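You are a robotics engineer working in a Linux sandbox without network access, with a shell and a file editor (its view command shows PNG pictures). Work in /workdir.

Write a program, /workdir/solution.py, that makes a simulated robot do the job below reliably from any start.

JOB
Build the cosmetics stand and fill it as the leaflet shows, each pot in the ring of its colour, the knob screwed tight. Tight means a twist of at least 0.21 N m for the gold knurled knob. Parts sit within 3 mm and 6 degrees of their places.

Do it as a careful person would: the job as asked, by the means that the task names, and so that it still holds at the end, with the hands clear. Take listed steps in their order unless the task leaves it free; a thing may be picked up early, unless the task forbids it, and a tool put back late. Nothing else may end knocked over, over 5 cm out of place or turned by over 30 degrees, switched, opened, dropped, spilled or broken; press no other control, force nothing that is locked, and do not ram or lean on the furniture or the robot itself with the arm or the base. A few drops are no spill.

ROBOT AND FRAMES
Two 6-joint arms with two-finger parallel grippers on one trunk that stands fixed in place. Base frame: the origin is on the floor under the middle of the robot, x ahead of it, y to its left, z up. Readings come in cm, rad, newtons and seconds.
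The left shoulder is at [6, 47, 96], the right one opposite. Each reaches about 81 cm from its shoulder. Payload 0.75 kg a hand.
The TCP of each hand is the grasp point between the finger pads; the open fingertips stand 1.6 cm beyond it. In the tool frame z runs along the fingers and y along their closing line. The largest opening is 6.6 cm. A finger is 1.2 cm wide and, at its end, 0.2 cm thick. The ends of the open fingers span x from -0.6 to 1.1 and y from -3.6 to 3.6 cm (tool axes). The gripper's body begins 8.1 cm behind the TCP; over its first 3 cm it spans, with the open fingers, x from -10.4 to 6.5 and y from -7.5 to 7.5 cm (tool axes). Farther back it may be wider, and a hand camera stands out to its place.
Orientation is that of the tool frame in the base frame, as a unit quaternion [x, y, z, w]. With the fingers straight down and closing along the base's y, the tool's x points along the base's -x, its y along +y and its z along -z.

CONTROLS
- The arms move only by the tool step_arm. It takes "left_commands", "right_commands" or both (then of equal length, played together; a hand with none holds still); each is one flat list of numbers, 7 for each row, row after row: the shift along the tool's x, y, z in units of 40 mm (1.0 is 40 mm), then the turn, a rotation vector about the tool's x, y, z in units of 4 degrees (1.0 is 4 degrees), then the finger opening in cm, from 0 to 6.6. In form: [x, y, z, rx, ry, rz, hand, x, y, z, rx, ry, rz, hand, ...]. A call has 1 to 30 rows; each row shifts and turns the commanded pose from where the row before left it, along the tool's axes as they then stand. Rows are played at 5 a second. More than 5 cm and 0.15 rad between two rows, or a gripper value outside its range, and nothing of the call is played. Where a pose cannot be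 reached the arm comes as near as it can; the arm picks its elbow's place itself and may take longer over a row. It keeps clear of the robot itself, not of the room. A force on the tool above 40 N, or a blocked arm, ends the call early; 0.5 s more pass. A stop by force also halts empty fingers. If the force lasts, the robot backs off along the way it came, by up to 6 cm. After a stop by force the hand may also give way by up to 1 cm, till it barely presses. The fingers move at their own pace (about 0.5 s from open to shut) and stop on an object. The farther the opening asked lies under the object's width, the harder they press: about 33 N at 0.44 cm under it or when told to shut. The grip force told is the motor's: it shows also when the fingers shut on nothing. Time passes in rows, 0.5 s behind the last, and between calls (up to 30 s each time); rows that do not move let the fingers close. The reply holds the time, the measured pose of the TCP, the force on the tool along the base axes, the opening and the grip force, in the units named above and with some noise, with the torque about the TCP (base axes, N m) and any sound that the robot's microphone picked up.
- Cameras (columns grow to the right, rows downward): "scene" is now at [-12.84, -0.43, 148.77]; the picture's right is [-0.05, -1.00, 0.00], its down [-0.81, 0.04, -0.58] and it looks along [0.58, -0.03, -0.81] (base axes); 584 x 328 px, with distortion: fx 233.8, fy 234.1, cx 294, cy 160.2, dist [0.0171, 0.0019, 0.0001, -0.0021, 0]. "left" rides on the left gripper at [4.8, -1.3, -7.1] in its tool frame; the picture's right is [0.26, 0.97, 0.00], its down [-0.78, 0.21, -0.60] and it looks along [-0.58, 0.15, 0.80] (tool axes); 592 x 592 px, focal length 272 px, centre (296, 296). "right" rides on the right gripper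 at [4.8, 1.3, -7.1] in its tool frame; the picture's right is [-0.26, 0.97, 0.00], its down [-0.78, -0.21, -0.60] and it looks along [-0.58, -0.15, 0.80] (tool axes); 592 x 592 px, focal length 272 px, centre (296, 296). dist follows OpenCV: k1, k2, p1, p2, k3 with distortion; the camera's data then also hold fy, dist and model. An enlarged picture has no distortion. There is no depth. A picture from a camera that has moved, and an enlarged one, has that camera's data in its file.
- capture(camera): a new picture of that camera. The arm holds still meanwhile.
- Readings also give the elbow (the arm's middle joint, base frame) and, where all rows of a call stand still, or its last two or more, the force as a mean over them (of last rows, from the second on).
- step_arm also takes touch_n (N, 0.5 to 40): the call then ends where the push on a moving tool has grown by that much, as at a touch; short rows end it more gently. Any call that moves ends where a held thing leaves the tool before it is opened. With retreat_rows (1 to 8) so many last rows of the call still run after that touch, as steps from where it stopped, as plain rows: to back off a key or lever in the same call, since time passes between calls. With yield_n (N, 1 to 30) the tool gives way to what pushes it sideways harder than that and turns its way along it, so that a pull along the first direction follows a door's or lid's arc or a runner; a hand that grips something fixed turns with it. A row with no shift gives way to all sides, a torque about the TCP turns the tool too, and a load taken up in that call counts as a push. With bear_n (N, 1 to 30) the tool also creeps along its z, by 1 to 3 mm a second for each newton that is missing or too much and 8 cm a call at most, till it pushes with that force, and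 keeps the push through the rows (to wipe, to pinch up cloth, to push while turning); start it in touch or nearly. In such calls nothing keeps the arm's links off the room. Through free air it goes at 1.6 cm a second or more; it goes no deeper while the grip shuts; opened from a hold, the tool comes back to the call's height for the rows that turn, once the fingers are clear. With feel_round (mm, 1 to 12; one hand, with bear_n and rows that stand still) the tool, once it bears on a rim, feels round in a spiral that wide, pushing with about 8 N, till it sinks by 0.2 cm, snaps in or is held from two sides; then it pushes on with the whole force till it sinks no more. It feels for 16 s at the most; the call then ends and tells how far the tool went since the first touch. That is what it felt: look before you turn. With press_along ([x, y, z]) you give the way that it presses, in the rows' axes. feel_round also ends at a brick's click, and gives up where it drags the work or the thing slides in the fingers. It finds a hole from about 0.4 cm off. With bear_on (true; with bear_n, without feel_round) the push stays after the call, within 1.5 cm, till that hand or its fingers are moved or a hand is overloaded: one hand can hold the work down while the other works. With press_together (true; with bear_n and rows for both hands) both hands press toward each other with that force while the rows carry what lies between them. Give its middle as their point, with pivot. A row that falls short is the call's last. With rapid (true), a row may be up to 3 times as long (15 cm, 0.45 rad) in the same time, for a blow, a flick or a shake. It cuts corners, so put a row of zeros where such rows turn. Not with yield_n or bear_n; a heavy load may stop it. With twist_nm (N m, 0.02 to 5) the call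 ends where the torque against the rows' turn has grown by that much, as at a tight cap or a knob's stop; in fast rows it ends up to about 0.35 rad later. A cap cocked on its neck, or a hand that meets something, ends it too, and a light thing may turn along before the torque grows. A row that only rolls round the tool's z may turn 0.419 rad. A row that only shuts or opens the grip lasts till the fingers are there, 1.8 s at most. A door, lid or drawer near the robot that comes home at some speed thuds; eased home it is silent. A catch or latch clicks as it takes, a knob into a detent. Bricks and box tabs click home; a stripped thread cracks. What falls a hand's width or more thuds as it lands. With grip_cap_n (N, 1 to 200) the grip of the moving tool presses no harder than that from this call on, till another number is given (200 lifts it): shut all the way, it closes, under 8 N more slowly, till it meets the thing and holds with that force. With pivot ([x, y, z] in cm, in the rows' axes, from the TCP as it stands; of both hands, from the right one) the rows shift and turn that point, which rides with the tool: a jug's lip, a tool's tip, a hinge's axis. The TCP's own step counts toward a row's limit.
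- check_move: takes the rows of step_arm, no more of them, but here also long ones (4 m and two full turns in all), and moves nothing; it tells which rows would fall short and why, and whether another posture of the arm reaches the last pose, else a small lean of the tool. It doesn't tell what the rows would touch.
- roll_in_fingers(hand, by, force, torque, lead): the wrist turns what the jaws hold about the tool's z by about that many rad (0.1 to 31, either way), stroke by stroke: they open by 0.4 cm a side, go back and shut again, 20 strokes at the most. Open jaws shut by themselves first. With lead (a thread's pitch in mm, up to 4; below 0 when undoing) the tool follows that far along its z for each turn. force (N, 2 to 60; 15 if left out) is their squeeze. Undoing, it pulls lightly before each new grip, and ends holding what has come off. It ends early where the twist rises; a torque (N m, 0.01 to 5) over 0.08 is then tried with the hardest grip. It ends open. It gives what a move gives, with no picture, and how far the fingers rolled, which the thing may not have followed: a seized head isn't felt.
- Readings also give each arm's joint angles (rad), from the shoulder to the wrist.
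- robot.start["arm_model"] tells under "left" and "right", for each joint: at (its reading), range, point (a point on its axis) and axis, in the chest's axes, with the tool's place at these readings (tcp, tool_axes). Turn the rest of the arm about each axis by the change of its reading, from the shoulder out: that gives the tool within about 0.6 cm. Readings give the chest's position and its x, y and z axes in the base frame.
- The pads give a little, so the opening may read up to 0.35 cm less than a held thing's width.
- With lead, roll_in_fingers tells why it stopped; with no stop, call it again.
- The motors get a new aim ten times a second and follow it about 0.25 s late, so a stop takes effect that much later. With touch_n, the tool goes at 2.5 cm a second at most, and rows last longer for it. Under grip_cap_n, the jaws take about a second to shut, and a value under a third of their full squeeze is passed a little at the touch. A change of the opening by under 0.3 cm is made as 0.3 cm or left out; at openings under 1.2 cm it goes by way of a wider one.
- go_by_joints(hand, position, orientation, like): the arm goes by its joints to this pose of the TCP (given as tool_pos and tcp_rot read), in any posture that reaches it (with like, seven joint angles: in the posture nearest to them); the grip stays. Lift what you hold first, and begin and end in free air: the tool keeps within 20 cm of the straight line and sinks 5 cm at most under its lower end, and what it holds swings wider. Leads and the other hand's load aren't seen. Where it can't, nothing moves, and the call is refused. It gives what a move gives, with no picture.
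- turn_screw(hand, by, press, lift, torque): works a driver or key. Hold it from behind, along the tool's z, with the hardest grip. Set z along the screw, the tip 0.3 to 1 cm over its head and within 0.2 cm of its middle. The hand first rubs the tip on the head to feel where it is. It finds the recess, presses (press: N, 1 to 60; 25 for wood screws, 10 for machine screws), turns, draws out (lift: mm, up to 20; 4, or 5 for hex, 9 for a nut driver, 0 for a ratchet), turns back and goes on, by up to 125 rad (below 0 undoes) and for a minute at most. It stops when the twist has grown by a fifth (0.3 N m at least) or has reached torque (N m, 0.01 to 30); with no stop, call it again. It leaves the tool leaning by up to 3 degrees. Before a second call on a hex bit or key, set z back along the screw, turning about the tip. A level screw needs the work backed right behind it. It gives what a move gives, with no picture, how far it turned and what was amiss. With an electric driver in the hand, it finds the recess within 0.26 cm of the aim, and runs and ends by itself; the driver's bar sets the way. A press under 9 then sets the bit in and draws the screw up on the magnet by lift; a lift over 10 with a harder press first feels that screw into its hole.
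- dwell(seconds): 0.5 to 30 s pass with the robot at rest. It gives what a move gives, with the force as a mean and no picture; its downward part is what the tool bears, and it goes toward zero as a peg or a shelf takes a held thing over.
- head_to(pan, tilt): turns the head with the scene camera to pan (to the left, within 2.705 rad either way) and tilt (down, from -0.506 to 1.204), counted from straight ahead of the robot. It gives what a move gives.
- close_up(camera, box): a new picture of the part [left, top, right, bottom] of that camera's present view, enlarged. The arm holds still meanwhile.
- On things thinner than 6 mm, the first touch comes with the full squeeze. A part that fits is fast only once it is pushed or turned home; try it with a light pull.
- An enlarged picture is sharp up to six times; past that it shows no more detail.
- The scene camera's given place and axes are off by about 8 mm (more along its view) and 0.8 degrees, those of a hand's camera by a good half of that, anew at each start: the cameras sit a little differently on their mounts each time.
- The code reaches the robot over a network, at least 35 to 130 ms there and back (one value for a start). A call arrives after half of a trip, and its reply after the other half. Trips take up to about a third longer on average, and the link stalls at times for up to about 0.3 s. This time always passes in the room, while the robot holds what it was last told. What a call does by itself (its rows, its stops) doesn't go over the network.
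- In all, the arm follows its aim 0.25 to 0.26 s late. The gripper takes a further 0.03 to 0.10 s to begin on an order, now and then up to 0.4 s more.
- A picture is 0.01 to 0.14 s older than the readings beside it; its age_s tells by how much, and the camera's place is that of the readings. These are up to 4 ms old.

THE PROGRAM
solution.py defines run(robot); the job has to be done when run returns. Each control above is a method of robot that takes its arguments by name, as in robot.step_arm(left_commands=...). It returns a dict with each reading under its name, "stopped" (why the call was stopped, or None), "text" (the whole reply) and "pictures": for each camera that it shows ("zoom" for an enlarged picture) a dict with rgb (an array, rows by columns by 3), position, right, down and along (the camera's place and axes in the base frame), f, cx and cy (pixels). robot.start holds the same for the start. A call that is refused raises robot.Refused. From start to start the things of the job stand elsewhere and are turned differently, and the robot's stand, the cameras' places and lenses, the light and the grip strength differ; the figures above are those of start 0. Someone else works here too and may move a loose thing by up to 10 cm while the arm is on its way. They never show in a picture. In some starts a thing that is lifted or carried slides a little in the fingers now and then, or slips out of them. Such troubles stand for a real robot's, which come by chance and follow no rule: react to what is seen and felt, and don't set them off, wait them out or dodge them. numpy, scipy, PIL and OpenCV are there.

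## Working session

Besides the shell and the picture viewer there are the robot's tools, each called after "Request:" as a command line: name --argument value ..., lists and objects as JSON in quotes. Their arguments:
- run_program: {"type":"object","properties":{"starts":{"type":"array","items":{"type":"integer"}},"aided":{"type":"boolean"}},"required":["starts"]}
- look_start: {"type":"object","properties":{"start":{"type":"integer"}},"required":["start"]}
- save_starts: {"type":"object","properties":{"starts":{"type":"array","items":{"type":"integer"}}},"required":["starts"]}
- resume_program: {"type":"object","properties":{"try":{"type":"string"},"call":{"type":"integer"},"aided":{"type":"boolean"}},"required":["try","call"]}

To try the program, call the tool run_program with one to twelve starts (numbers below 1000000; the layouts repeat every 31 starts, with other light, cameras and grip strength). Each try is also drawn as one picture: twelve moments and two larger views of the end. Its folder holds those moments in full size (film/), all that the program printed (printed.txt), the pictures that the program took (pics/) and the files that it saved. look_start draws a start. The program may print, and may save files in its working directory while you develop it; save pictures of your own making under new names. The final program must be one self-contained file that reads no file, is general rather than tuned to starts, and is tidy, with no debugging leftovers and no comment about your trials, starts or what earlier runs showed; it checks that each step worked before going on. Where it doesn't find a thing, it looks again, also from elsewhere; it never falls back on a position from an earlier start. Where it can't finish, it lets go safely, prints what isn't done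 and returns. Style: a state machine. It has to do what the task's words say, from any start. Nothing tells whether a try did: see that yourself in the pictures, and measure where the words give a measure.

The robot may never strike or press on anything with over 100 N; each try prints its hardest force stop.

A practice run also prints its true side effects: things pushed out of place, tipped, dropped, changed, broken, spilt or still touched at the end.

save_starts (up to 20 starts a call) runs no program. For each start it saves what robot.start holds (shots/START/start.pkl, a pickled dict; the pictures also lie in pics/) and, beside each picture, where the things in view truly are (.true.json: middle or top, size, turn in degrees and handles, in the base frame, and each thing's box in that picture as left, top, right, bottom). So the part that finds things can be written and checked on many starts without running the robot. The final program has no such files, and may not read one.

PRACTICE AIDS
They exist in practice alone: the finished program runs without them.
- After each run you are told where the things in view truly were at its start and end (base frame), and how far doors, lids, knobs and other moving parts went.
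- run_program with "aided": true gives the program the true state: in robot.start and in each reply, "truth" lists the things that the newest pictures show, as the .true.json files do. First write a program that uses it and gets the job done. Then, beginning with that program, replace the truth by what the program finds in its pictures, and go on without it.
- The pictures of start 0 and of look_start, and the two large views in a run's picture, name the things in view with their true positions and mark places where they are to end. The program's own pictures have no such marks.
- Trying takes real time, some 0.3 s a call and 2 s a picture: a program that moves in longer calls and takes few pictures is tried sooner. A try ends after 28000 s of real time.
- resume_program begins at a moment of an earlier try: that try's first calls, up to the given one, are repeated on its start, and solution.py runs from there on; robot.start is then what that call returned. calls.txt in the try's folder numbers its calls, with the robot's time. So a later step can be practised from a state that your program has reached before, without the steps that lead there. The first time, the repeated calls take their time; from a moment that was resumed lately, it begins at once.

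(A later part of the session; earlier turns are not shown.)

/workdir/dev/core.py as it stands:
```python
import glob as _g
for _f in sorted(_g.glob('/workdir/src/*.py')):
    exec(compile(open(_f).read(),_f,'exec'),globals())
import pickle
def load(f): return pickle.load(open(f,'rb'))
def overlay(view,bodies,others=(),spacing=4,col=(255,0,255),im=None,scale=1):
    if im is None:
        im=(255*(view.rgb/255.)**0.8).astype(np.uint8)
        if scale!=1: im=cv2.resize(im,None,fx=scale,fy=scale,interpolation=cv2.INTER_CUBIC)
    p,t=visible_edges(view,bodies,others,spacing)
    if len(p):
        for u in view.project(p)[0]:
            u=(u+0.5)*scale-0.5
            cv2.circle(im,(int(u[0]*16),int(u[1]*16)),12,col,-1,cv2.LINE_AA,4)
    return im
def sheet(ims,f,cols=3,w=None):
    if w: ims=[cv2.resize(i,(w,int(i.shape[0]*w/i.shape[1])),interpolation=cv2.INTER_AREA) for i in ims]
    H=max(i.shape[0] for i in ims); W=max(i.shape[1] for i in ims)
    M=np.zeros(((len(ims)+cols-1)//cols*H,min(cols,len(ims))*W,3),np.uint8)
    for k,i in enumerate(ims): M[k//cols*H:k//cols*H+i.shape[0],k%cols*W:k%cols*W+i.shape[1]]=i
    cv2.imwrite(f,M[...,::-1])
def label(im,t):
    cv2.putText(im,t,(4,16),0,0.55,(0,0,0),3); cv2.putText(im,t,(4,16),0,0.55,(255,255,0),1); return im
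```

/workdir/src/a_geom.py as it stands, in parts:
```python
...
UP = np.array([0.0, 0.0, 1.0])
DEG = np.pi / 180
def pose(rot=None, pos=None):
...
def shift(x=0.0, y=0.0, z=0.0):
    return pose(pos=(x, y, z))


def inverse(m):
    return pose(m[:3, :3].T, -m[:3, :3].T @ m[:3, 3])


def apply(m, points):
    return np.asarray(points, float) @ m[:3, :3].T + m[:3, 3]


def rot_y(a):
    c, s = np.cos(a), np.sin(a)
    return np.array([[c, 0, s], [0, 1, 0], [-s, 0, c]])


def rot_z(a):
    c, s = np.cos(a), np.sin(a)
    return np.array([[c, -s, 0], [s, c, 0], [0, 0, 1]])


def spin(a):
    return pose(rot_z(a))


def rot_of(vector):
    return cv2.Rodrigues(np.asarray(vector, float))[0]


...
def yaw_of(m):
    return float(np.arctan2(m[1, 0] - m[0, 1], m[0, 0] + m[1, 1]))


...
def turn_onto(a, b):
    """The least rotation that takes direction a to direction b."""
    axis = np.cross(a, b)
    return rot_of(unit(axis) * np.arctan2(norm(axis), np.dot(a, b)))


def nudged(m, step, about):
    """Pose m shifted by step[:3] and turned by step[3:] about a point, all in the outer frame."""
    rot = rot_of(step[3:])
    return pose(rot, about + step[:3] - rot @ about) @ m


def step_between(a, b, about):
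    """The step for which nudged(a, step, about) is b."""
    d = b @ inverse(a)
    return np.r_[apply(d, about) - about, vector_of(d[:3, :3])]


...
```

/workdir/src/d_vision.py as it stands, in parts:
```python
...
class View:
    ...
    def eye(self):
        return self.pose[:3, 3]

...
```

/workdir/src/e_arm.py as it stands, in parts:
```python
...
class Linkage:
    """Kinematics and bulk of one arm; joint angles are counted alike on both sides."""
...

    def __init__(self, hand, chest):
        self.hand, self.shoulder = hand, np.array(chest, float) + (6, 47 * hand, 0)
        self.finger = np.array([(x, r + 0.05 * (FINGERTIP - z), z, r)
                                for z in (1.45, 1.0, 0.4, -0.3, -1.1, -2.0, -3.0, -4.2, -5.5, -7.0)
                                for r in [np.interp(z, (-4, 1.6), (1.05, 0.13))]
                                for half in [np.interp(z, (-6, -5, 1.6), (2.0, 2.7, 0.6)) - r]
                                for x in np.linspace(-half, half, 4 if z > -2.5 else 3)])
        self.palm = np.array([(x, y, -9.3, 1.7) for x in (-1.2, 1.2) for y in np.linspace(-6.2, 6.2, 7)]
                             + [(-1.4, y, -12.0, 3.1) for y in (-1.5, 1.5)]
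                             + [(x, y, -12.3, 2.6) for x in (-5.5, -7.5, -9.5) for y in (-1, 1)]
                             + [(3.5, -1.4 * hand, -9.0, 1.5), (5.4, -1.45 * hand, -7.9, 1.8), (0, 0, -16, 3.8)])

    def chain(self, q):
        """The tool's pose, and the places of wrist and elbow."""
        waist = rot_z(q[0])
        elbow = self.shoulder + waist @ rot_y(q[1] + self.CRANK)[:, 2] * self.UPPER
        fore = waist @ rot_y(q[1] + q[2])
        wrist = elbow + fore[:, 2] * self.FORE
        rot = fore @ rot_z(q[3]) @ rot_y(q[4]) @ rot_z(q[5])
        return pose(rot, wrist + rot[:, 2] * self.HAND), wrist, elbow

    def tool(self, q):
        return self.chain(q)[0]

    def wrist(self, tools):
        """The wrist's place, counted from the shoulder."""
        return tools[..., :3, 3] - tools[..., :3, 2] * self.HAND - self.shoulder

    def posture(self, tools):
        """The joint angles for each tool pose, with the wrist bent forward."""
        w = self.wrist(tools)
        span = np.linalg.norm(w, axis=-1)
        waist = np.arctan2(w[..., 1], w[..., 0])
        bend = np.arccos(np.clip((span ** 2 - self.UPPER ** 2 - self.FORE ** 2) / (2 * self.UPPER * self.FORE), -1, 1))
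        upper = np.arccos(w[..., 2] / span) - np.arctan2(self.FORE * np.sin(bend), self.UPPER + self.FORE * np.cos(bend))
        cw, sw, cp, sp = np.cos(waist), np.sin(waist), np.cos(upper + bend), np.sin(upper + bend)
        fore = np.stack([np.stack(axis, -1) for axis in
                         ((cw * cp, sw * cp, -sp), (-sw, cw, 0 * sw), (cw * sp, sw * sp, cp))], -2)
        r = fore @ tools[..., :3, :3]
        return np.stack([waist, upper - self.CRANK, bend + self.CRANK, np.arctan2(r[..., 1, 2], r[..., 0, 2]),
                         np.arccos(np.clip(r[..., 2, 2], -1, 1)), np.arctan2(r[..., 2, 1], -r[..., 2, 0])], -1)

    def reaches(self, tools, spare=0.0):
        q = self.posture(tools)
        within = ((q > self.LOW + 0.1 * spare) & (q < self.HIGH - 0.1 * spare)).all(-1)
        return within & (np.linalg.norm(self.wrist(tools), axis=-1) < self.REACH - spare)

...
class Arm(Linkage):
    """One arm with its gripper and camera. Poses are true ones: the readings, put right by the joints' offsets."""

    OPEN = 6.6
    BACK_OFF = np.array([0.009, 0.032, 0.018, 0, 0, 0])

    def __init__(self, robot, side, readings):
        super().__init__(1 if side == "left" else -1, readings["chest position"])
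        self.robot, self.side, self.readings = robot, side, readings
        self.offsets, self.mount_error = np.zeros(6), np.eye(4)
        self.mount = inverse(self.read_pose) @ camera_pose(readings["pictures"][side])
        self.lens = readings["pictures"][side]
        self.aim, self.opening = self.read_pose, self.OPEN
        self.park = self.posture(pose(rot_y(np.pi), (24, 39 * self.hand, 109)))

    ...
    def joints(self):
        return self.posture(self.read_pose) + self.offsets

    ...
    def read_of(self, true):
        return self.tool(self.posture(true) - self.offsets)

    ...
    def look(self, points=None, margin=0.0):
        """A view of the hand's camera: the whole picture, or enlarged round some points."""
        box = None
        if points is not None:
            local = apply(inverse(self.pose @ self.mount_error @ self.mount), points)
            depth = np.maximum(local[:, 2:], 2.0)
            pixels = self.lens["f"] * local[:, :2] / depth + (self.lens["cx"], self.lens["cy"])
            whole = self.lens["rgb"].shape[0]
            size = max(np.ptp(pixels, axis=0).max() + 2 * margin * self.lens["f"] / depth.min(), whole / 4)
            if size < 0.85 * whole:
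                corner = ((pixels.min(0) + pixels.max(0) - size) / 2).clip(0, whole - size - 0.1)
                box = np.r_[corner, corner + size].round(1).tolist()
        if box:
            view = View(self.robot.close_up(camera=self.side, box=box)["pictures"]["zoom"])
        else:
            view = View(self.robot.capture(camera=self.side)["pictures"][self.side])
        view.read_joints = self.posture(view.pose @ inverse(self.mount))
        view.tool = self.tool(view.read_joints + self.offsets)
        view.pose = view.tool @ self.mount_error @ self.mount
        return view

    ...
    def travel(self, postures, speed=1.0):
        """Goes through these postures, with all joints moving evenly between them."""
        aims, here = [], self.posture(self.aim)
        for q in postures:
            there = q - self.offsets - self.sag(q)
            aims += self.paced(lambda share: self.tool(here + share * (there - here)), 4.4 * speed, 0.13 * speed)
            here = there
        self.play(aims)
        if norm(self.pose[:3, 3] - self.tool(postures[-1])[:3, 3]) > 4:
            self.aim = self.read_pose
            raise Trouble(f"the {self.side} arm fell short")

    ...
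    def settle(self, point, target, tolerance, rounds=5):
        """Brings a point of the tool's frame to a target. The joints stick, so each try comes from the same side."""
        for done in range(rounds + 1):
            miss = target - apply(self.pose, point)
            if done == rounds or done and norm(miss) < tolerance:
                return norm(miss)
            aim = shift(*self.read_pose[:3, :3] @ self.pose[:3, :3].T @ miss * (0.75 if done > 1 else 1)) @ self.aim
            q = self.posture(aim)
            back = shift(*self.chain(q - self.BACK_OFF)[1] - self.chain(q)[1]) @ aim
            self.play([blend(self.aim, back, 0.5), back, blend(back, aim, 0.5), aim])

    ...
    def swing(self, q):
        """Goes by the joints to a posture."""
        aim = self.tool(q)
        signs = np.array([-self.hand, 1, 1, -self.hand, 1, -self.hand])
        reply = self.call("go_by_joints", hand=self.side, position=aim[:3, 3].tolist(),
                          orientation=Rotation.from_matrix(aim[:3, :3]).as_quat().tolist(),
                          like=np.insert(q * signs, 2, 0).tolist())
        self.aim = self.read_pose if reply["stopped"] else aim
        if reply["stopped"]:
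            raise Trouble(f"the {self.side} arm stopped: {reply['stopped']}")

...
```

```bash
cd /workdir; cat > dev/cal3.py <<'E'
import sys; sys.path.insert(0,'/workdir/dev')
from core import *
TR={3:(38,5.8),0:(53,.8),5:(47.4,.7),16:(48,.8)}
def frames(L,q):
    S=L.shoulder; R1=rot_z(q[0]); T,w,e=L.chain(q); R3=R1@rot_y(q[1]+q[2]); R4=R3@rot_z(q[3])
    return [(S,UP),(S,R1[:,1]),(e,R1[:,1]),(w,R3[:,2]),(w,R4[:,1]),(w,T[:3,2])],T,e,w
def grav(L,q):
    ax,T,e,w=frames(L,q); S=L.shoulder
    ms=[(1,.8,S*.35+e*.65),(2,.8,(e+w)/2),(5,.9,apply(T,(-.5,0,-12)))]
    return np.array([sum(m*np.cross(c-ax[j][0],-UP)@ax[j][1] for k,m,c in ms if k>=j)*.098 for j in range(6)])
def solve(s,mode,show=True):
  d=load(f'/workdir/runs/014_start{s}/world.pk'); out=[]
  G=d['foot'].copy(); G[:3,3]=(*TR[s],75)
  for i in (0,1):
    L=Linkage(1-2*i,(0,0,96)); L.shoulder=d['sh'][i]; M=d['mounts'][i]; S=[x for x in d['sight'] if x[0]==i]; gs=[grav(L,q) for _,q,_ in S]
    def res(x):
        out=[]
        for (_,q,seen),g in zip(S,gs):
            dq=x[:6].copy()
            if 'flex' in mode: dq+=x[12:18]*g
            if 'sign' in mode: dq+=x[18:24]*np.tanh(g*10)
            if 'gain' in mode: dq+=x[24:30]*q
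            if 'cos' in mode: dq+=x[24:30]*np.sin(q)+x[18:24]*np.cos(q)
            C=L.tool(q+dq)@pose(rot_of(x[9:12]),x[6:9])@M
            if 'base' in mode: C=nudged(C,x[30:36],L.shoulder)
            e=step_between(G@spin(x[36]),C@seen,apply(G,(0,0,2))); out.append(np.r_[e[:3],e[3:]*20])
        return np.array(out)
    x=least_squares(lambda x:np.r_[res(x).ravel(),x*np.r_[[.5]*6,[.05]*3,[3]*3,[1]*18,[.05]*3,[1]*3,2]],np.zeros(37)).x
    e=res(x); t='%d%s %-9s'%(s,'LR'[i],mode)+' mm %s deg %s'%((e[:,:3].std(0)*10).round(2),(e[:,3:].std(0)/20/DEG).round(2))
    if show:
        t+=' off %s cam %s'%((x[:6]/DEG).round(1),x[6:9].round(2))
        for nm,a in (('flex',12),('sign',18),('gain',24),('cos',18),('cos',24)):
            if nm in mode: t+=' %s %s'%(nm,(x[a:a+6]/DEG).round(2))
        if 'base' in mode: t+=' base %s %s'%(x[30:33].round(2),(x[33:36]/DEG).round(2))
    print(t)
if __name__=='__main__':
    np.set_printoptions(suppress=True,linewidth=200)
    for mode in sys.argv[1:]:
        for s in TR: solve(s,mode)
E
python3 dev/cal3.py none flex base gain
```

```text
3L none      mm [0.71 0.44 0.88] deg [0.14 0.13 0.1 ] off [-0.6  0.8 -0.5  1.8  0.2  2.1] cam [-0.26  0.01 -0.64]
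3R none      mm [0.78 0.59 1.18] deg [0.1  0.16 0.08] off [-0.1  0.2 -0.2  0.2 -0.2  1.7] cam [ 0.1   0.37 -0.15]
0L none      mm [0.42 0.39 0.62] deg [0.16 0.12 0.1 ] off [ 0.5 -0.5  0.8 -1.7 -1.2  1. ] cam [-0.51 -0.21 -0.16]
0R none      mm [0.3  0.65 0.57] deg [0.11 0.17 0.08] off [-0.8  0.1  0.   2.2  0.1 -2.4] cam [0.46 0.16 0.06]
5L none      mm [0.46 0.82 0.86] deg [0.1  0.07 0.08] off [-1.1  0.6 -0.7  3.9  1.6 -0.8] cam [-0.36  0.21  0.13]
5R none      mm [0.79 1.09 1.37] deg [0.13 0.17 0.08] off [ 1.2  0.8 -0.8 -3.6  1.2 -2.3] cam [-0.1  -0.27 -0.26]
16L none      mm [1.03 0.57 0.99] deg [0.14 0.11 0.1 ] off [ 1.5  0.  -0.6 -2.8  2.7  2.6] cam [ 0.81  0.04 -0.74]
16R none      mm [0.58 0.53 0.52] deg [0.19 0.31 0.11] off [-0.8  0.4 -0.4  1.4  1.1 -0.2] cam [-0.24  0.89 -0.32]
3L flex      mm [0.51 0.3  0.61] deg [0.17 0.27 0.14] off [-0.5  1.6  0.1  1.7  0.3  2.2] cam [-0.23  0.01 -0.77] flex [-0.   -0.08 -0.23 -0.35 -0.22 -2.3 ]
3R flex      mm [0.87 0.44 1.13] deg [0.09 0.14 0.09] off [-0.1  0.3 -2.   0.2 -0.2  1.7] cam [ 0.08  0.37 -0.14] flex [ 0.   -0.02  0.46  0.04 -0.21  2.44]
0L flex      mm [0.37 0.35 0.55] deg [0.19 0.16 0.14] off [ 0.5 -1.2  0.1 -1.7 -1.3  1.1] cam [-0.55 -0.2  -0.01] flex [-0.    0.04  0.23  0.39  0.16 -0.35]
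0R flex      mm [0.42 0.57 0.55] deg [0.13 0.15 0.09] off [-0.8  0.3  1.   2.2  0.2 -2.4] cam [ 0.51  0.17 -0.08] flex [ 0.    0.01 -0.3  -0.35 -0.18 -0.32]
5L flex      mm [0.3  0.71 0.59] deg [0.11 0.15 0.09] off [-1.   0.7 -2.4  3.9  1.6 -0.7] cam [-0.41  0.24  0.19] flex [ 0.   -0.04  0.46  0.25  0.    0.72]
5R flex      mm [0.78 0.94 1.24] deg [0.19 0.11 0.07] off [ 1.2  1.2  0.9 -3.6  1.3 -2.3] cam [-0.03 -0.26 -0.45] flex [ 0.   -0.01 -0.51 -0.63  0.17 -2.65]
16L flex      mm [0.94 0.6  0.92] deg [0.12 0.14 0.08] off [ 1.5  0.6 -0.2 -2.9  2.8  2.6] cam [ 0.81  0.06 -0.81] flex [-0.   -0.05 -0.16 -0.11 -0.02  0.82]
16R flex      mm [0.47 0.51 0.36] deg [0.23 0.32 0.14] off [-0.8  1.2  1.   1.5  1.1 -0.2] cam [-0.16  0.91 -0.59] flex [-0.   -0.04 -0.47 -0.76 -0.01 -0.42]
3L base      mm [0.16 0.08 0.13] deg [0.04 0.02 0.02] off [-0.4  0.  -0.   1.9  0.1  2.3] cam [-0.35  0.03 -0.59] base [ 0.29 -0.29  0.56] [ 0.35  0.82 -0.11]
3R base      mm [0.12 0.15 0.11] deg [0.01 0.02 0.02] off [-0.  -0.3  0.  -0.3 -0.4  1.3] cam [ 0.02  0.35 -0.06] base [0.06 0.05 0.3 ] [ 0.11  1.09 -0.01]
0L base      mm [0.13 0.15 0.26] deg [0.04 0.02 0.02] off [ 0.3  0.2  0.1 -1.7 -1.1  1.1] cam [-0.4  -0.25 -0.02] base [-0.29  0.42 -0.59] [-0.49 -0.47  0.09]
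0R base      mm [0.1  0.12 0.14] deg [0.08 0.12 0.02] off [-0.7  0.1  0.2  2.4 -0.  -2.1] cam [0.39 0.17 0.11] base [0.01 0.13 0.41] [-0.44 -0.33 -0.17]
5L base      mm [0.2  0.16 0.11] deg [0.02 0.02 0.03] off [-0.8  0.  -0.1  3.7  1.7 -1. ] cam [-0.25  0.18 -0.14] base [ 0.22 -0.29 -0.8 ] [-0.05 -0.59 -0.21]
5R base      mm [0.12 0.18 0.13] deg [0.05 0.06 0.03] off [ 0.9  0.4 -0.2 -3.1  1.2 -1.7] cam [-0.08 -0.23 -0.39] base [ 0.17  0.32 -0.04] [-0.72 -0.88  0.22]
16L base      mm [0.29 0.34 0.25] deg [0.05 0.04 0.04] off [ 1.1 -0.  -0.4 -2.6  2.7  3.1] cam [ 0.91  0.09 -0.95] base [ 0.33 -0.05 -0.17] [-0.64  0.51  0.28]
16R base      mm [0.15 0.19 0.16] deg [0.17 0.28 0.03] off [-0.5  0.1  0.   1.5  0.9 -0.1] cam [-0.36  0.86 -0.31] base [0.39 0.16 0.75] [-0.38  0.29 -0.12]
3L gain      mm [0.44 0.41 0.61] deg [0.15 0.24 0.19] off [-0.9  1.3 -1.1  1.7 -0.2  2.2] cam [-0.22 -0.   -0.85] gain [-0.43 -0.42  0.1   0.1   0.31  0.08]
3R gain      mm [0.84 0.45 1.18] deg [0.09 0.16 0.09] off [-0.1  0.3 -0.2  0.2 -0.1  1.7] cam [ 0.09  0.37 -0.16] gain [ 0.01 -0.21 -0.06 -0.   -0.1   0.04]
0L gain      mm [0.32 0.33 0.4 ] deg [0.2  0.16 0.17] off [ 0.7 -1.   1.6 -1.7 -0.9  1.1] cam [-0.59 -0.19  0.07] gain [ 0.23 -0.07 -0.33 -0.17 -0.26 -0.04]
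0R gain      mm [0.41 0.58 0.54] deg [0.1  0.14 0.14] off [-0.7  0.3 -0.4  2.2 -0.1 -2.4] cam [ 0.51  0.17 -0.06] gain [-0.11  0.13  0.1   0.09  0.24  0.05]
5L gain      mm [0.43 0.49 0.54] deg [0.1  0.11 0.13] off [-1.2  0.7 -0.3  3.9  1.8 -0.8] cam [-0.35  0.21  0.07] gain [-0.22 -0.39 -0.18 -0.03 -0.28 -0.08]
5R gain      mm [0.85 0.87 1.24] deg [0.19 0.11 0.1 ] off [ 1.3  1.1 -1.2 -3.6  1.1 -2.3] cam [-0.03 -0.26 -0.46] gain [-0.25  0.02  0.08  0.22  0.07  0.  ]
16L gain      mm [0.7  0.53 0.97] deg [0.12 0.16 0.08] off [ 1.2  0.5 -1.  -2.9  2.6  2.6] cam [ 0.88  0.03 -0.96] gain [-0.35 -0.28  0.07  0.08  0.02 -0.04]
16R gain      mm [0.44 0.61 0.3 ] deg [0.2  0.3  0.21] off [-0.5  1.1 -1.1  1.5  0.8 -0.2] cam [-0.16  0.91 -0.64] gain [-0.38 -0.19  0.12  0.23  0.26  0.08]
```

```bash
cd /workdir; python3 - <<'E'
s=open('/workdir/src/e_arm.py').read()
s=s.replace('''    def __init__(self, hand, chest):
        self.hand, self.shoulder = hand, np.array(chest, float) + (6, 47 * hand, 0)
''','''    def __init__(self, hand, chest):
        self.hand, self.base = hand, shift(*np.add(chest, (6, 47 * hand, 0)))
''')
s=s.replace('''        waist = rot_z(q[0])
        elbow = self.shoulder + waist''','''        waist = self.base[:3, :3] @ rot_z(q[0])
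        elbow = self.base[:3, 3] + waist''')
s=s.replace("return tools[..., :3, 3] - tools[..., :3, 2] * self.HAND - self.shoulder","return (tools[..., :3, 3] - tools[..., :3, 2] * self.HAND - self.base[:3, 3]) @ self.base[:3, :3]")
s=s.replace("r = fore @ tools[..., :3, :3]","r = fore @ self.base[:3, :3].T @ tools[..., :3, :3]")
s=s.replace('''Poses are true ones: the readings, put right by the joints' offsets."""''','''Poses are true ones; `read` is the arm as its motors tell it."""''')
s=s.replace('''        self.robot, self.side, self.readings = robot, side, readings
''','''        self.robot, self.side, self.readings = robot, side, readings
        self.read = Linkage(self.hand, readings["chest position"])
''')
s=s.replace("return self.posture(self.read_pose) + self.offsets","return self.read.posture(self.read_pose) + self.offsets")
s=s.replace("return self.tool(self.posture(true) - self.offsets)","return self.read.tool(self.posture(true) - self.offsets)")
s=s.replace("view.read_joints = self.posture(","view.read_joints = self.read.posture(")
s=s.replace("aims, here = [], self.posture(self.aim)","aims, here = [], self.read.posture(self.aim)").replace("lambda share: self.tool(here + share","lambda share: self.read.tool(here + share")
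s=s.replace('''            q = self.posture(aim)
            back = shift(*self.chain(q - self.BACK_OFF)[1] - self.chain(q)[1]) @ aim''','''            q = self.read.posture(aim)
            back = shift(*self.read.chain(q - self.BACK_OFF)[1] - self.read.chain(q)[1]) @ aim''')
s=s.replace("        aim = self.tool(q)\n        signs","        aim = self.read.tool(q)\n        signs")
open('/workdir/src/e_arm.py','w').write(s)
E
cat > src/g_cal.py <<'E'


# ------------------------------------------------------------------ calibration

class Calibration:
    """Finds from views of the stand's foot how an arm differs from its readings.

    The unknowns are the offsets of the six joints, the seat of the camera and the seat of the shoulder.
    """

    SPREAD = np.r_[np.array([1.5, 1, 1, 3, 3, 3]) * DEG, [0.5] * 3, [0.5 * DEG] * 3, [1.0] * 3, [0.7 * DEG] * 3]
    NOISE = np.r_[[0.02] * 3, [0.05 * DEG] * 3]
    MIDDLE = UP * 2

    def __init__(self, arm, foot):
        self.arm, self.foot, self.sightings, self.errors = arm, foot, [], np.zeros(18)

    def camera(self, read_joints, errors):
        tool = nudged(self.arm.read.tool(read_joints + errors[:6]), errors[12:], self.arm.read.base[:3, 3])
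        return tool @ pose(rot_of(errors[9:12]), errors[6:9]) @ self.arm.mount

    def viewpoints(self, is_free, count):
        """Free postures whose views of the foot together tell the most."""
        arm, rng, middle, options = self.arm, np.random.default_rng(0), apply(self.foot, self.MIDDLE), []
        for _ in range(8000):
            ray = -rot_z(rng.uniform(0, 2 * np.pi)) @ rot_y(rng.uniform(0.1, 1.0))[:, 2]
            turn = turn_onto(UP, ray) @ rot_z(rng.uniform(0, 2 * np.pi)) @ rot_y(rng.uniform(0, 0.4))
            camera = pose(turn @ rot_z(rng.uniform(0, 2 * np.pi)), middle - ray * rng.uniform(27, 44))
            tool = camera @ inverse(arm.mount)
            q = arm.posture(tool)
            if arm.reaches(tool, 2.0) and np.abs(q[[3, 5]]).max() < 2 and is_free(q):
                effects = np.array([step_between(camera, self.camera(q, e / 100), middle) * 100 / self.NOISE
                                    for e in np.diag(self.SPREAD)])
                options.append((q, effects @ effects.T))
            if len(options) == 120:
                break
        known, chosen = np.eye(18), []
        while options and len(chosen) < count:
            q, gain = options.pop(np.argmax([np.linalg.slogdet(known + gain)[1] for _, gain in options]))
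            known = known + gain
            chosen.append(q)
        return chosen

    def misses(self, errors):
        return np.array([step_between(self.foot, self.camera(q, errors) @ seen, apply(self.foot, self.MIDDLE))
                         for q, seen in self.sightings]) / self.NOISE

    def add(self, view, foot):
        """Takes in the foot's pose as one view gave it, and puts the arm right."""
        self.sightings.append((view.read_joints, inverse(view.pose) @ foot))
        self.errors = errors = least_squares(lambda e: np.r_[self.misses(e).ravel(), e / self.SPREAD], self.errors,
                                             x_scale=self.SPREAD, loss="soft_l1", f_scale=1.5).x
        self.arm.offsets, self.arm.mount_error = errors[:6], pose(rot_of(errors[9:12]), errors[6:9])
        self.arm.base = nudged(self.arm.read.base, errors[12:], self.arm.read.base[:3, 3])

    def agreeing(self):
        """The number of views that the result explains."""
        return int((np.abs(self.misses(self.errors)).max(1) < 6).sum()) if self.sightings else 0
E
cat > dev/t2.py <<'E'
import sys; sys.path.insert(0,'/workdir/dev')
from core import *
np.set_printoptions(suppress=True,linewidth=200)
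class V: pass
for s in (3,0,5,16):
  d=load(f'runs/014_start{s}/world.pk'); G=d['foot'].copy(); G=pose(rot_z(yaw_of(G)),(*G[:2,3],75))
  for i in (0,1):
    S=[x for x in d['sight'] if x[0]==i]; out=''
    for n in (6,8,len(S)):
        A=Linkage(1-2*i,(0,0,96)); A.read=Linkage(1-2*i,d['sh'][i]-(6,47*(1-2*i),0)); A.mount=d['mounts'][i]
        C=Calibration(A,G); idx=np.linspace(0,len(S)-1,n).round().astype(int)
        C.sightings=[S[k][1:] for k in idx[:-1]]; v=V(); v.read_joints=S[idx[-1]][1]; v.pose=np.eye(4); C.add(v,S[idx[-1]][2])
        C.sightings=[x[1:] for x in S]; m=C.misses(C.errors)*C.NOISE
        out+=' | n%d mm %.2f max %.2f deg %.2f cam %s r6 %.1f'%(n,np.sqrt((m[:,:3]**2).mean())*10,np.abs(m[:,:3]).max()*10,np.abs(m[:,3:]).max()/DEG,C.errors[6:9].round(2),C.errors[5]/DEG)
    print(s,i,len(S),out)
  print('   matches',[round(p[3],2) for p in d['pics']])
# sag
X=[];Y=[]
for s in (3,0,5,16):
    for a,r in load(f'runs/014_start{s}/world.pk')['log']: X.append(r); Y.append(r-a)
X=np.array(X);Y=np.array(Y)
import cal3
L=Linkage(1,(0,0,96)); L.shoulder=L.base[:3,3]
g=np.array([cal3.grav(L,q) for q in X])
for j in range(6):
    k=np.linalg.lstsq(np.c_[g[:,j],np.ones(len(g))],Y[:,j],rcond=None)[0]; print(j,(k*1000).round(1),'sd',(np.std(Y[:,j]-g[:,j]*k[0])*1000).round(1),'range',g[:,j].min().round(1),g[:,j].max().round(1))
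E
python3 dev/t2.py
```

```text
3 0 14  | n6 mm 0.14 max 0.38 deg 0.10 cam [-0.34  0.04 -0.6 ] r6 2.4 | n8 mm 0.14 max 0.31 deg 0.08 cam [-0.35  0.03 -0.58] r6 2.3 | n14 mm 0.13 max 0.29 deg 0.07 cam [-0.35  0.04 -0.59] r6 2.3
3 1 14  | n6 mm 0.15 max 0.31 deg 0.07 cam [ 0.02  0.35 -0.07] r6 1.2 | n8 mm 0.14 max 0.31 deg 0.06 cam [ 0.02  0.35 -0.05] r6 1.3 | n14 mm 0.13 max 0.28 deg 0.05 cam [ 0.02  0.35 -0.06] r6 1.3
   matches [0.91, 0.84, 0.93, 0.9, 0.9, 0.9, 0.87, 0.92, 0.88, 0.88, 0.9, 0.91, 0.91, 0.88, 0.88, 0.88, 0.87, 0.88, 0.91, 0.86, 0.87, 0.92, 0.9, 0.88, 0.88, 0.86, 0.87, 0.86]
0 0 14  | n6 mm 0.23 max 0.62 deg 0.20 cam [-0.43 -0.24  0.02] r6 1.1 | n8 mm 0.20 max 0.49 deg 0.17 cam [-0.4  -0.26 -0.04] r6 1.1 | n14 mm 0.19 max 0.43 deg 0.16 cam [-0.4  -0.25 -0.02] r6 1.1
0 1 14  | n6 mm 0.14 max 0.40 deg 0.47 cam [0.37 0.15 0.13] r6 -2.2 | n8 mm 0.14 max 0.31 deg 0.44 cam [0.4  0.17 0.11] r6 -2.1 | n14 mm 0.12 max 0.23 deg 0.46 cam [0.38 0.16 0.11] r6 -2.1
   matches [0.88, 0.8, 0.88, 0.91, 0.89, 0.89, 0.89, 0.89, 0.87, 0.88, 0.86, 0.86, 0.88, 0.89, 0.86, 0.87, 0.84, 0.91, 0.88, 0.87, 0.85, 0.87, 0.87, 0.88, 0.86, 0.87, 0.87, 0.89]
5 0 14  | n6 mm 0.19 max 0.47 deg 0.06 cam [-0.26  0.17 -0.13] r6 -1.0 | n8 mm 0.17 max 0.51 deg 0.06 cam [-0.25  0.18 -0.12] r6 -1.0 | n14 mm 0.16 max 0.40 deg 0.06 cam [-0.25  0.18 -0.14] r6 -1.0
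5 1 14  | n6 mm 0.18 max 0.42 deg 0.19 cam [-0.07 -0.22 -0.39] r6 -1.7 | n8 mm 0.17 max 0.45 deg 0.17 cam [-0.09 -0.23 -0.38] r6 -1.8 | n14 mm 0.15 max 0.32 deg 0.19 cam [-0.09 -0.22 -0.39] r6 -1.7
   matches [0.86, 0.89, 0.91, 0.89, 0.86, 0.89, 0.88, 0.87, 0.9, 0.87, 0.87, 0.89, 0.86, 0.86, 0.85, 0.86, 0.82, 0.89, 0.86, 0.86, 0.87, 0.87, 0.82, 0.85, 0.87, 0.86, 0.88, 0.81]
16 0 14  | n6 mm 0.34 max 0.92 deg 0.13 cam [ 0.92  0.09 -0.99] r6 3.1 | n8 mm 0.32 max 0.73 deg 0.14 cam [ 0.89  0.1  -0.92] r6 3.1 | n14 mm 0.30 max 0.78 deg 0.13 cam [ 0.91  0.09 -0.96] r6 3.1
16 1 14  | n6 mm 0.19 max 0.61 deg 1.14 cam [-0.38  0.82 -0.28] r6 -0.2 | n8 mm 0.18 max 0.50 deg 1.10 cam [-0.37  0.84 -0.3 ] r6 -0.2 | n14 mm 0.17 max 0.56 deg 1.12 cam [-0.36  0.83 -0.3 ] r6 -0.2
   matches [0.83, 0.85, 0.8, 0.89, 0.83, 0.78, 0.84, 0.86, 0.82, 0.85, 0.87, 0.85, 0.84, 0.84, 0.85, 0.84, 0.68, 0.91, 0.92, 0.87, 0.9, 0.89, 0.92, 0.89, 0.88, 0.88, 0.88, 0.87]
0 [ 0.  -0.6] sd 3.1 range 0.0 0.0
1 [-1.2 21.4] sd 12.2 range 2.8 9.0
2 [ 14.9 -48.1] sd 10.2 range 3.5 4.3
3 [16.3 -0.4] sd 5.3 range -0.6 0.7
4 [8.7 0.7] sd 4.9 range -0.3 0.5
5 [35.8 -0.9] sd 6.3 range -0.0 0.0
```

```bash
cd /workdir && cat build.sh && cat src/a_geom.py src/b_shape.py
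```

```text
#!/bin/sh
# build.sh [extra dev files...] -> solution.py
cd /workdir; cat src/*.py "$@" > solution.py; python3 -c "import ast;ast.parse(open('solution.py').read())"; wc -l solution.py
from dataclasses import dataclass, field
from functools import cached_property
from itertools import permutations, product

import cv2
import numpy as np
from scipy.optimize import least_squares
from scipy.spatial.transform import Rotation

# ------------------------------------------------------------------ frames
# Lengths are in cm, angles in rad; a pose is a 4 x 4 matrix.

UP = np.array([0.0, 0.0, 1.0])
DEG = np.pi / 180


def pose(rot=None, pos=None):
    m = np.eye(4)
    if rot is not None:
        m[:3, :3] = rot
    if pos is not None:
        m[:3, 3] = pos
    return m


def shift(x=0.0, y=0.0, z=0.0):
    return pose(pos=(x, y, z))


def inverse(m):
    return pose(m[:3, :3].T, -m[:3, :3].T @ m[:3, 3])


def apply(m, points):
    return np.asarray(points, float) @ m[:3, :3].T + m[:3, 3]


def rot_y(a):
    c, s = np.cos(a), np.sin(a)
    return np.array([[c, 0, s], [0, 1, 0], [-s, 0, c]])


def rot_z(a):
    c, s = np.cos(a), np.sin(a)
    return np.array([[c, -s, 0], [s, c, 0], [0, 0, 1]])


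def spin(a):
    return pose(rot_z(a))


def rot_of(vector):
    return cv2.Rodrigues(np.asarray(vector, float))[0]


def vector_of(rot):
    return Rotation.from_matrix(rot).as_rotvec()


def norm(v):
    return float(np.linalg.norm(v))


def unit(v):
    return np.asarray(v, float) / (norm(v) + 1e-12)


def wrap(a, period=2 * np.pi):
    return (a + period / 2) % period - period / 2


def bearing(v):
    return float(np.arctan2(v[1], v[0]))


def yaw_of(m):
    return float(np.arctan2(m[1, 0] - m[0, 1], m[0, 0] + m[1, 1]))


def lean_of(m):
    return float(np.arccos(np.clip(m[2, 2], -1, 1)))


def turn_onto(a, b):
    """The least rotation that takes direction a to direction b."""
    axis = np.cross(a, b)
    return rot_of(unit(axis) * np.arctan2(norm(axis), np.dot(a, b)))


def nudged(m, step, about):
    """Pose m shifted by step[:3] and turned by step[3:] about a point, all in the outer frame."""
    rot = rot_of(step[3:])
    return pose(rot, about + step[:3] - rot @ about) @ m


def step_between(a, b, about):
    """The step for which nudged(a, step, about) is b."""
    d = b @ inverse(a)
    return np.r_[apply(d, about) - about, vector_of(d[:3, :3])]


def blend(a, b, share):
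    return nudged(a, step_between(a, b, a[:3, 3]) * share, a[:3, 3])


# ------------------------------------------------------------------ shapes

class Shape:
    """A rigid thing: solids (tubes, boxes, balls) that take up room, and edges that show in pictures."""

    PITCH = 0.06
    SKIN = 0.02

    def __init__(self, balls=()):
        self.tubes, self.boxes, self.balls = np.zeros((0, 6)), np.zeros((0, 2, 3)), np.reshape(balls, (-1, 4))
        self.marks, self.walls, self.paints = np.zeros((0, 6)), [], []

    def line(self, a, b):
        a, b = np.array(a, float), np.array(b, float)
        n = int(norm(b - a) / self.PITCH + 1.37)
        t = (np.arange(n)[:, None] + 0.5) / n
        self.marks = np.r_[self.marks, np.c_[a + (b - a) * t, np.tile(unit(b - a), (n, 1))]]

    def loop(self, corners):
        for a, b in zip(corners, np.roll(corners, 1, axis=0)):
            self.line(a, b)

    def square(self, half, z):
        self.loop([(half, half, z), (-half, half, z), (-half, -half, z), (half, -half, z)])

    def circle(self, r, z, at=(0, 0)):
        n = int(2 * np.pi * r / self.PITCH + 1.37)
        a = np.arange(n) * 2 * np.pi / n
        c, s = np.cos(a), np.sin(a)
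        self.marks = np.r_[self.marks, np.c_[at[0] + r * c, at[1] + r * s, np.full(n, z), -s, c, np.zeros(n)]]

    def tube(self, inner, outer, low, high, at=(0, 0), outline=True):
        self.tubes = np.r_[self.tubes, [(*at, inner, outer, low, high)]]
        if outline:
            self.walls.append((*at, outer, low, high))

    def box(self, a, b, quarter=0, edges="top side bottom"):
        ends = np.array([a, b]) @ rot_z(quarter * np.pi / 2).T
        lo, hi = ends.min(0), ends.max(0)
        self.boxes = np.r_[self.boxes, [(lo, hi)]]
        ring = np.array([(lo[0], lo[1], 0), (hi[0], lo[1], 0), (hi[0], hi[1], 0), (lo[0], hi[1], 0)])
        bottom, top = ring + lo[2] * UP, ring + hi[2] * UP
        if "top" in edges:
            self.loop(top)
        if "bottom" in edges:
            self.loop(bottom)
        if "side" in edges:
            for p, q in zip(bottom, top):
                self.line(p, q)

    def paint(self, colour, start, end):
        """Notes the colour of a round surface that runs from one (radius, height) to another."""
        share, a = (np.arange(60) + 0.5) / 60, np.arange(60) * 2.39996
        r, z = (np.array(start) + share[:, None] * np.subtract(end, start)).T
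        self.paints.append((colour, np.c_[r * np.cos(a), r * np.sin(a), z]))

    @cached_property
    def bounds(self):
        """The lowest and the highest corner of a box round all solids."""
        x, y, _, r, low, high = self.tubes.T
        ends = np.r_[np.c_[x - r, y - r, low], np.c_[x + r, y + r, high], self.boxes.reshape(-1, 3),
                     self.balls[:, :3] - self.balls[:, 3:], self.balls[:, :3] + self.balls[:, 3:]]
        return np.array([ends.min(0), ends.max(0)])

    def distance(self, points, within=np.inf):
        """Each point's distance from the solids; beyond `within` it may be told too small."""
        out = box_distance(points, self.bounds[None])[:, 0]
        near = out < within
        if near.any():
            p = points[near]
            x, y, inner, outer, low, high = self.tubes.T
            r = np.hypot(p[:, :1] - x, p[:, 1:2] - y)
            side = np.maximum(np.where(inner > 0, inner - r, -np.inf), r - outer)
            end = np.maximum(low - p[:, 2:], p[:, 2:] - high)
            tubes = np.hypot(side.clip(0), end.clip(0)) + np.maximum(side, end).clip(max=0)
            balls = np.linalg.norm(p[:, None] - self.balls[:, :3], axis=2) - self.balls[:, 3]
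            out[near] = np.c_[tubes, box_distance(p, self.boxes), balls].min(1)
        return out

    def edges(self, eye):
        """Points and tangents of all edges, with the outlines of round walls as seen from eye."""
        out = [self.marks]
        for x, y, r, low, high in self.walls:
            n = int((high - low) / self.PITCH + 1.37)
            z = low + (high - low) * (np.arange(n) + 0.5) / n
            to_eye = eye[:2] - (x, y)
            half = np.arccos(min(r / (norm(to_eye) + 1e-9), 1.0))
            for a in bearing(to_eye) + np.array([half, -half]):
                rows = np.tile([x + r * np.cos(a), y + r * np.sin(a), 0, 0, 0, 1.0], (n, 1))
                rows[:, 2] = z
                out.append(rows)
        return np.concatenate(out)

    def hides(self, points, eye, skin=SKIN):
        """Which points this shape hides from eye; a skin below 0 makes its solids larger."""
        ray = eye - points
        ray[np.abs(ray) < 1e-9] = 1e-9
        hidden = crosses(points, ray, self.bounds[None], min(skin, 0))
        if not hidden.any():
            return hidden
        p, ray = points[hidden], ray[hidden]
        x, y, inner, outer, low, high = self.tubes.T
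        ta, tb = (low + skin - p[:, 2:]) / ray[:, 2:], (high - skin - p[:, 2:]) / ray[:, 2:]
        px, py, a = p[:, :1] - x, p[:, 1:2] - y, ray[:, :1] ** 2 + ray[:, 1:2] ** 2
        mid = -(px * ray[:, :1] + py * ray[:, 1:2]) / a
        miss = px ** 2 + py ** 2 - mid ** 2 * a
        wide = np.sqrt(np.maximum((outer - skin) ** 2 - miss, 0) / a)
        bore = np.sqrt(np.maximum(np.where(inner > 0, inner + skin, 0) ** 2 - miss, 0) / a)
        enter = np.maximum(np.minimum(ta, tb), mid - wide).clip(0)
        leave = np.minimum(np.maximum(ta, tb), mid + wide).clip(max=1)
        by_tubes = ((enter < leave) & ((enter < mid - bore) | (leave > mid + bore))).any(1)
        to_balls = self.balls[:, :3] - p[:, None]
        along = ((to_balls * ray[:, None]).sum(2) / (ray ** 2).sum(1, keepdims=True)).clip(0, 1)
        by_balls = (np.linalg.norm(to_balls - along[..., None] * ray[:, None], axis=2) < self.balls[:, 3] - skin).any(1)
        hidden[hidden] = by_tubes | by_balls | crosses(p, ray, self.boxes, skin)
        return hidden


def box_distance(points, boxes):
    out = np.maximum(boxes[:, 0] - points[:, None], points[:, None] - boxes[:, 1])
    return np.linalg.norm(out.clip(0), axis=2) + out.max(2, initial=-np.inf).clip(max=0)


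def crosses(points, rays, boxes, skin):
    """Which of the stretches from points along rays pass through any of the boxes."""
    ta = (boxes[:, 0] + skin - points[:, None]) / rays[:, None]
    tb = (boxes[:, 1] - skin - points[:, None]) / rays[:, None]
    return (np.minimum(ta, tb).max(2, initial=0) < np.maximum(ta, tb).min(2, initial=1)).any(1)
```

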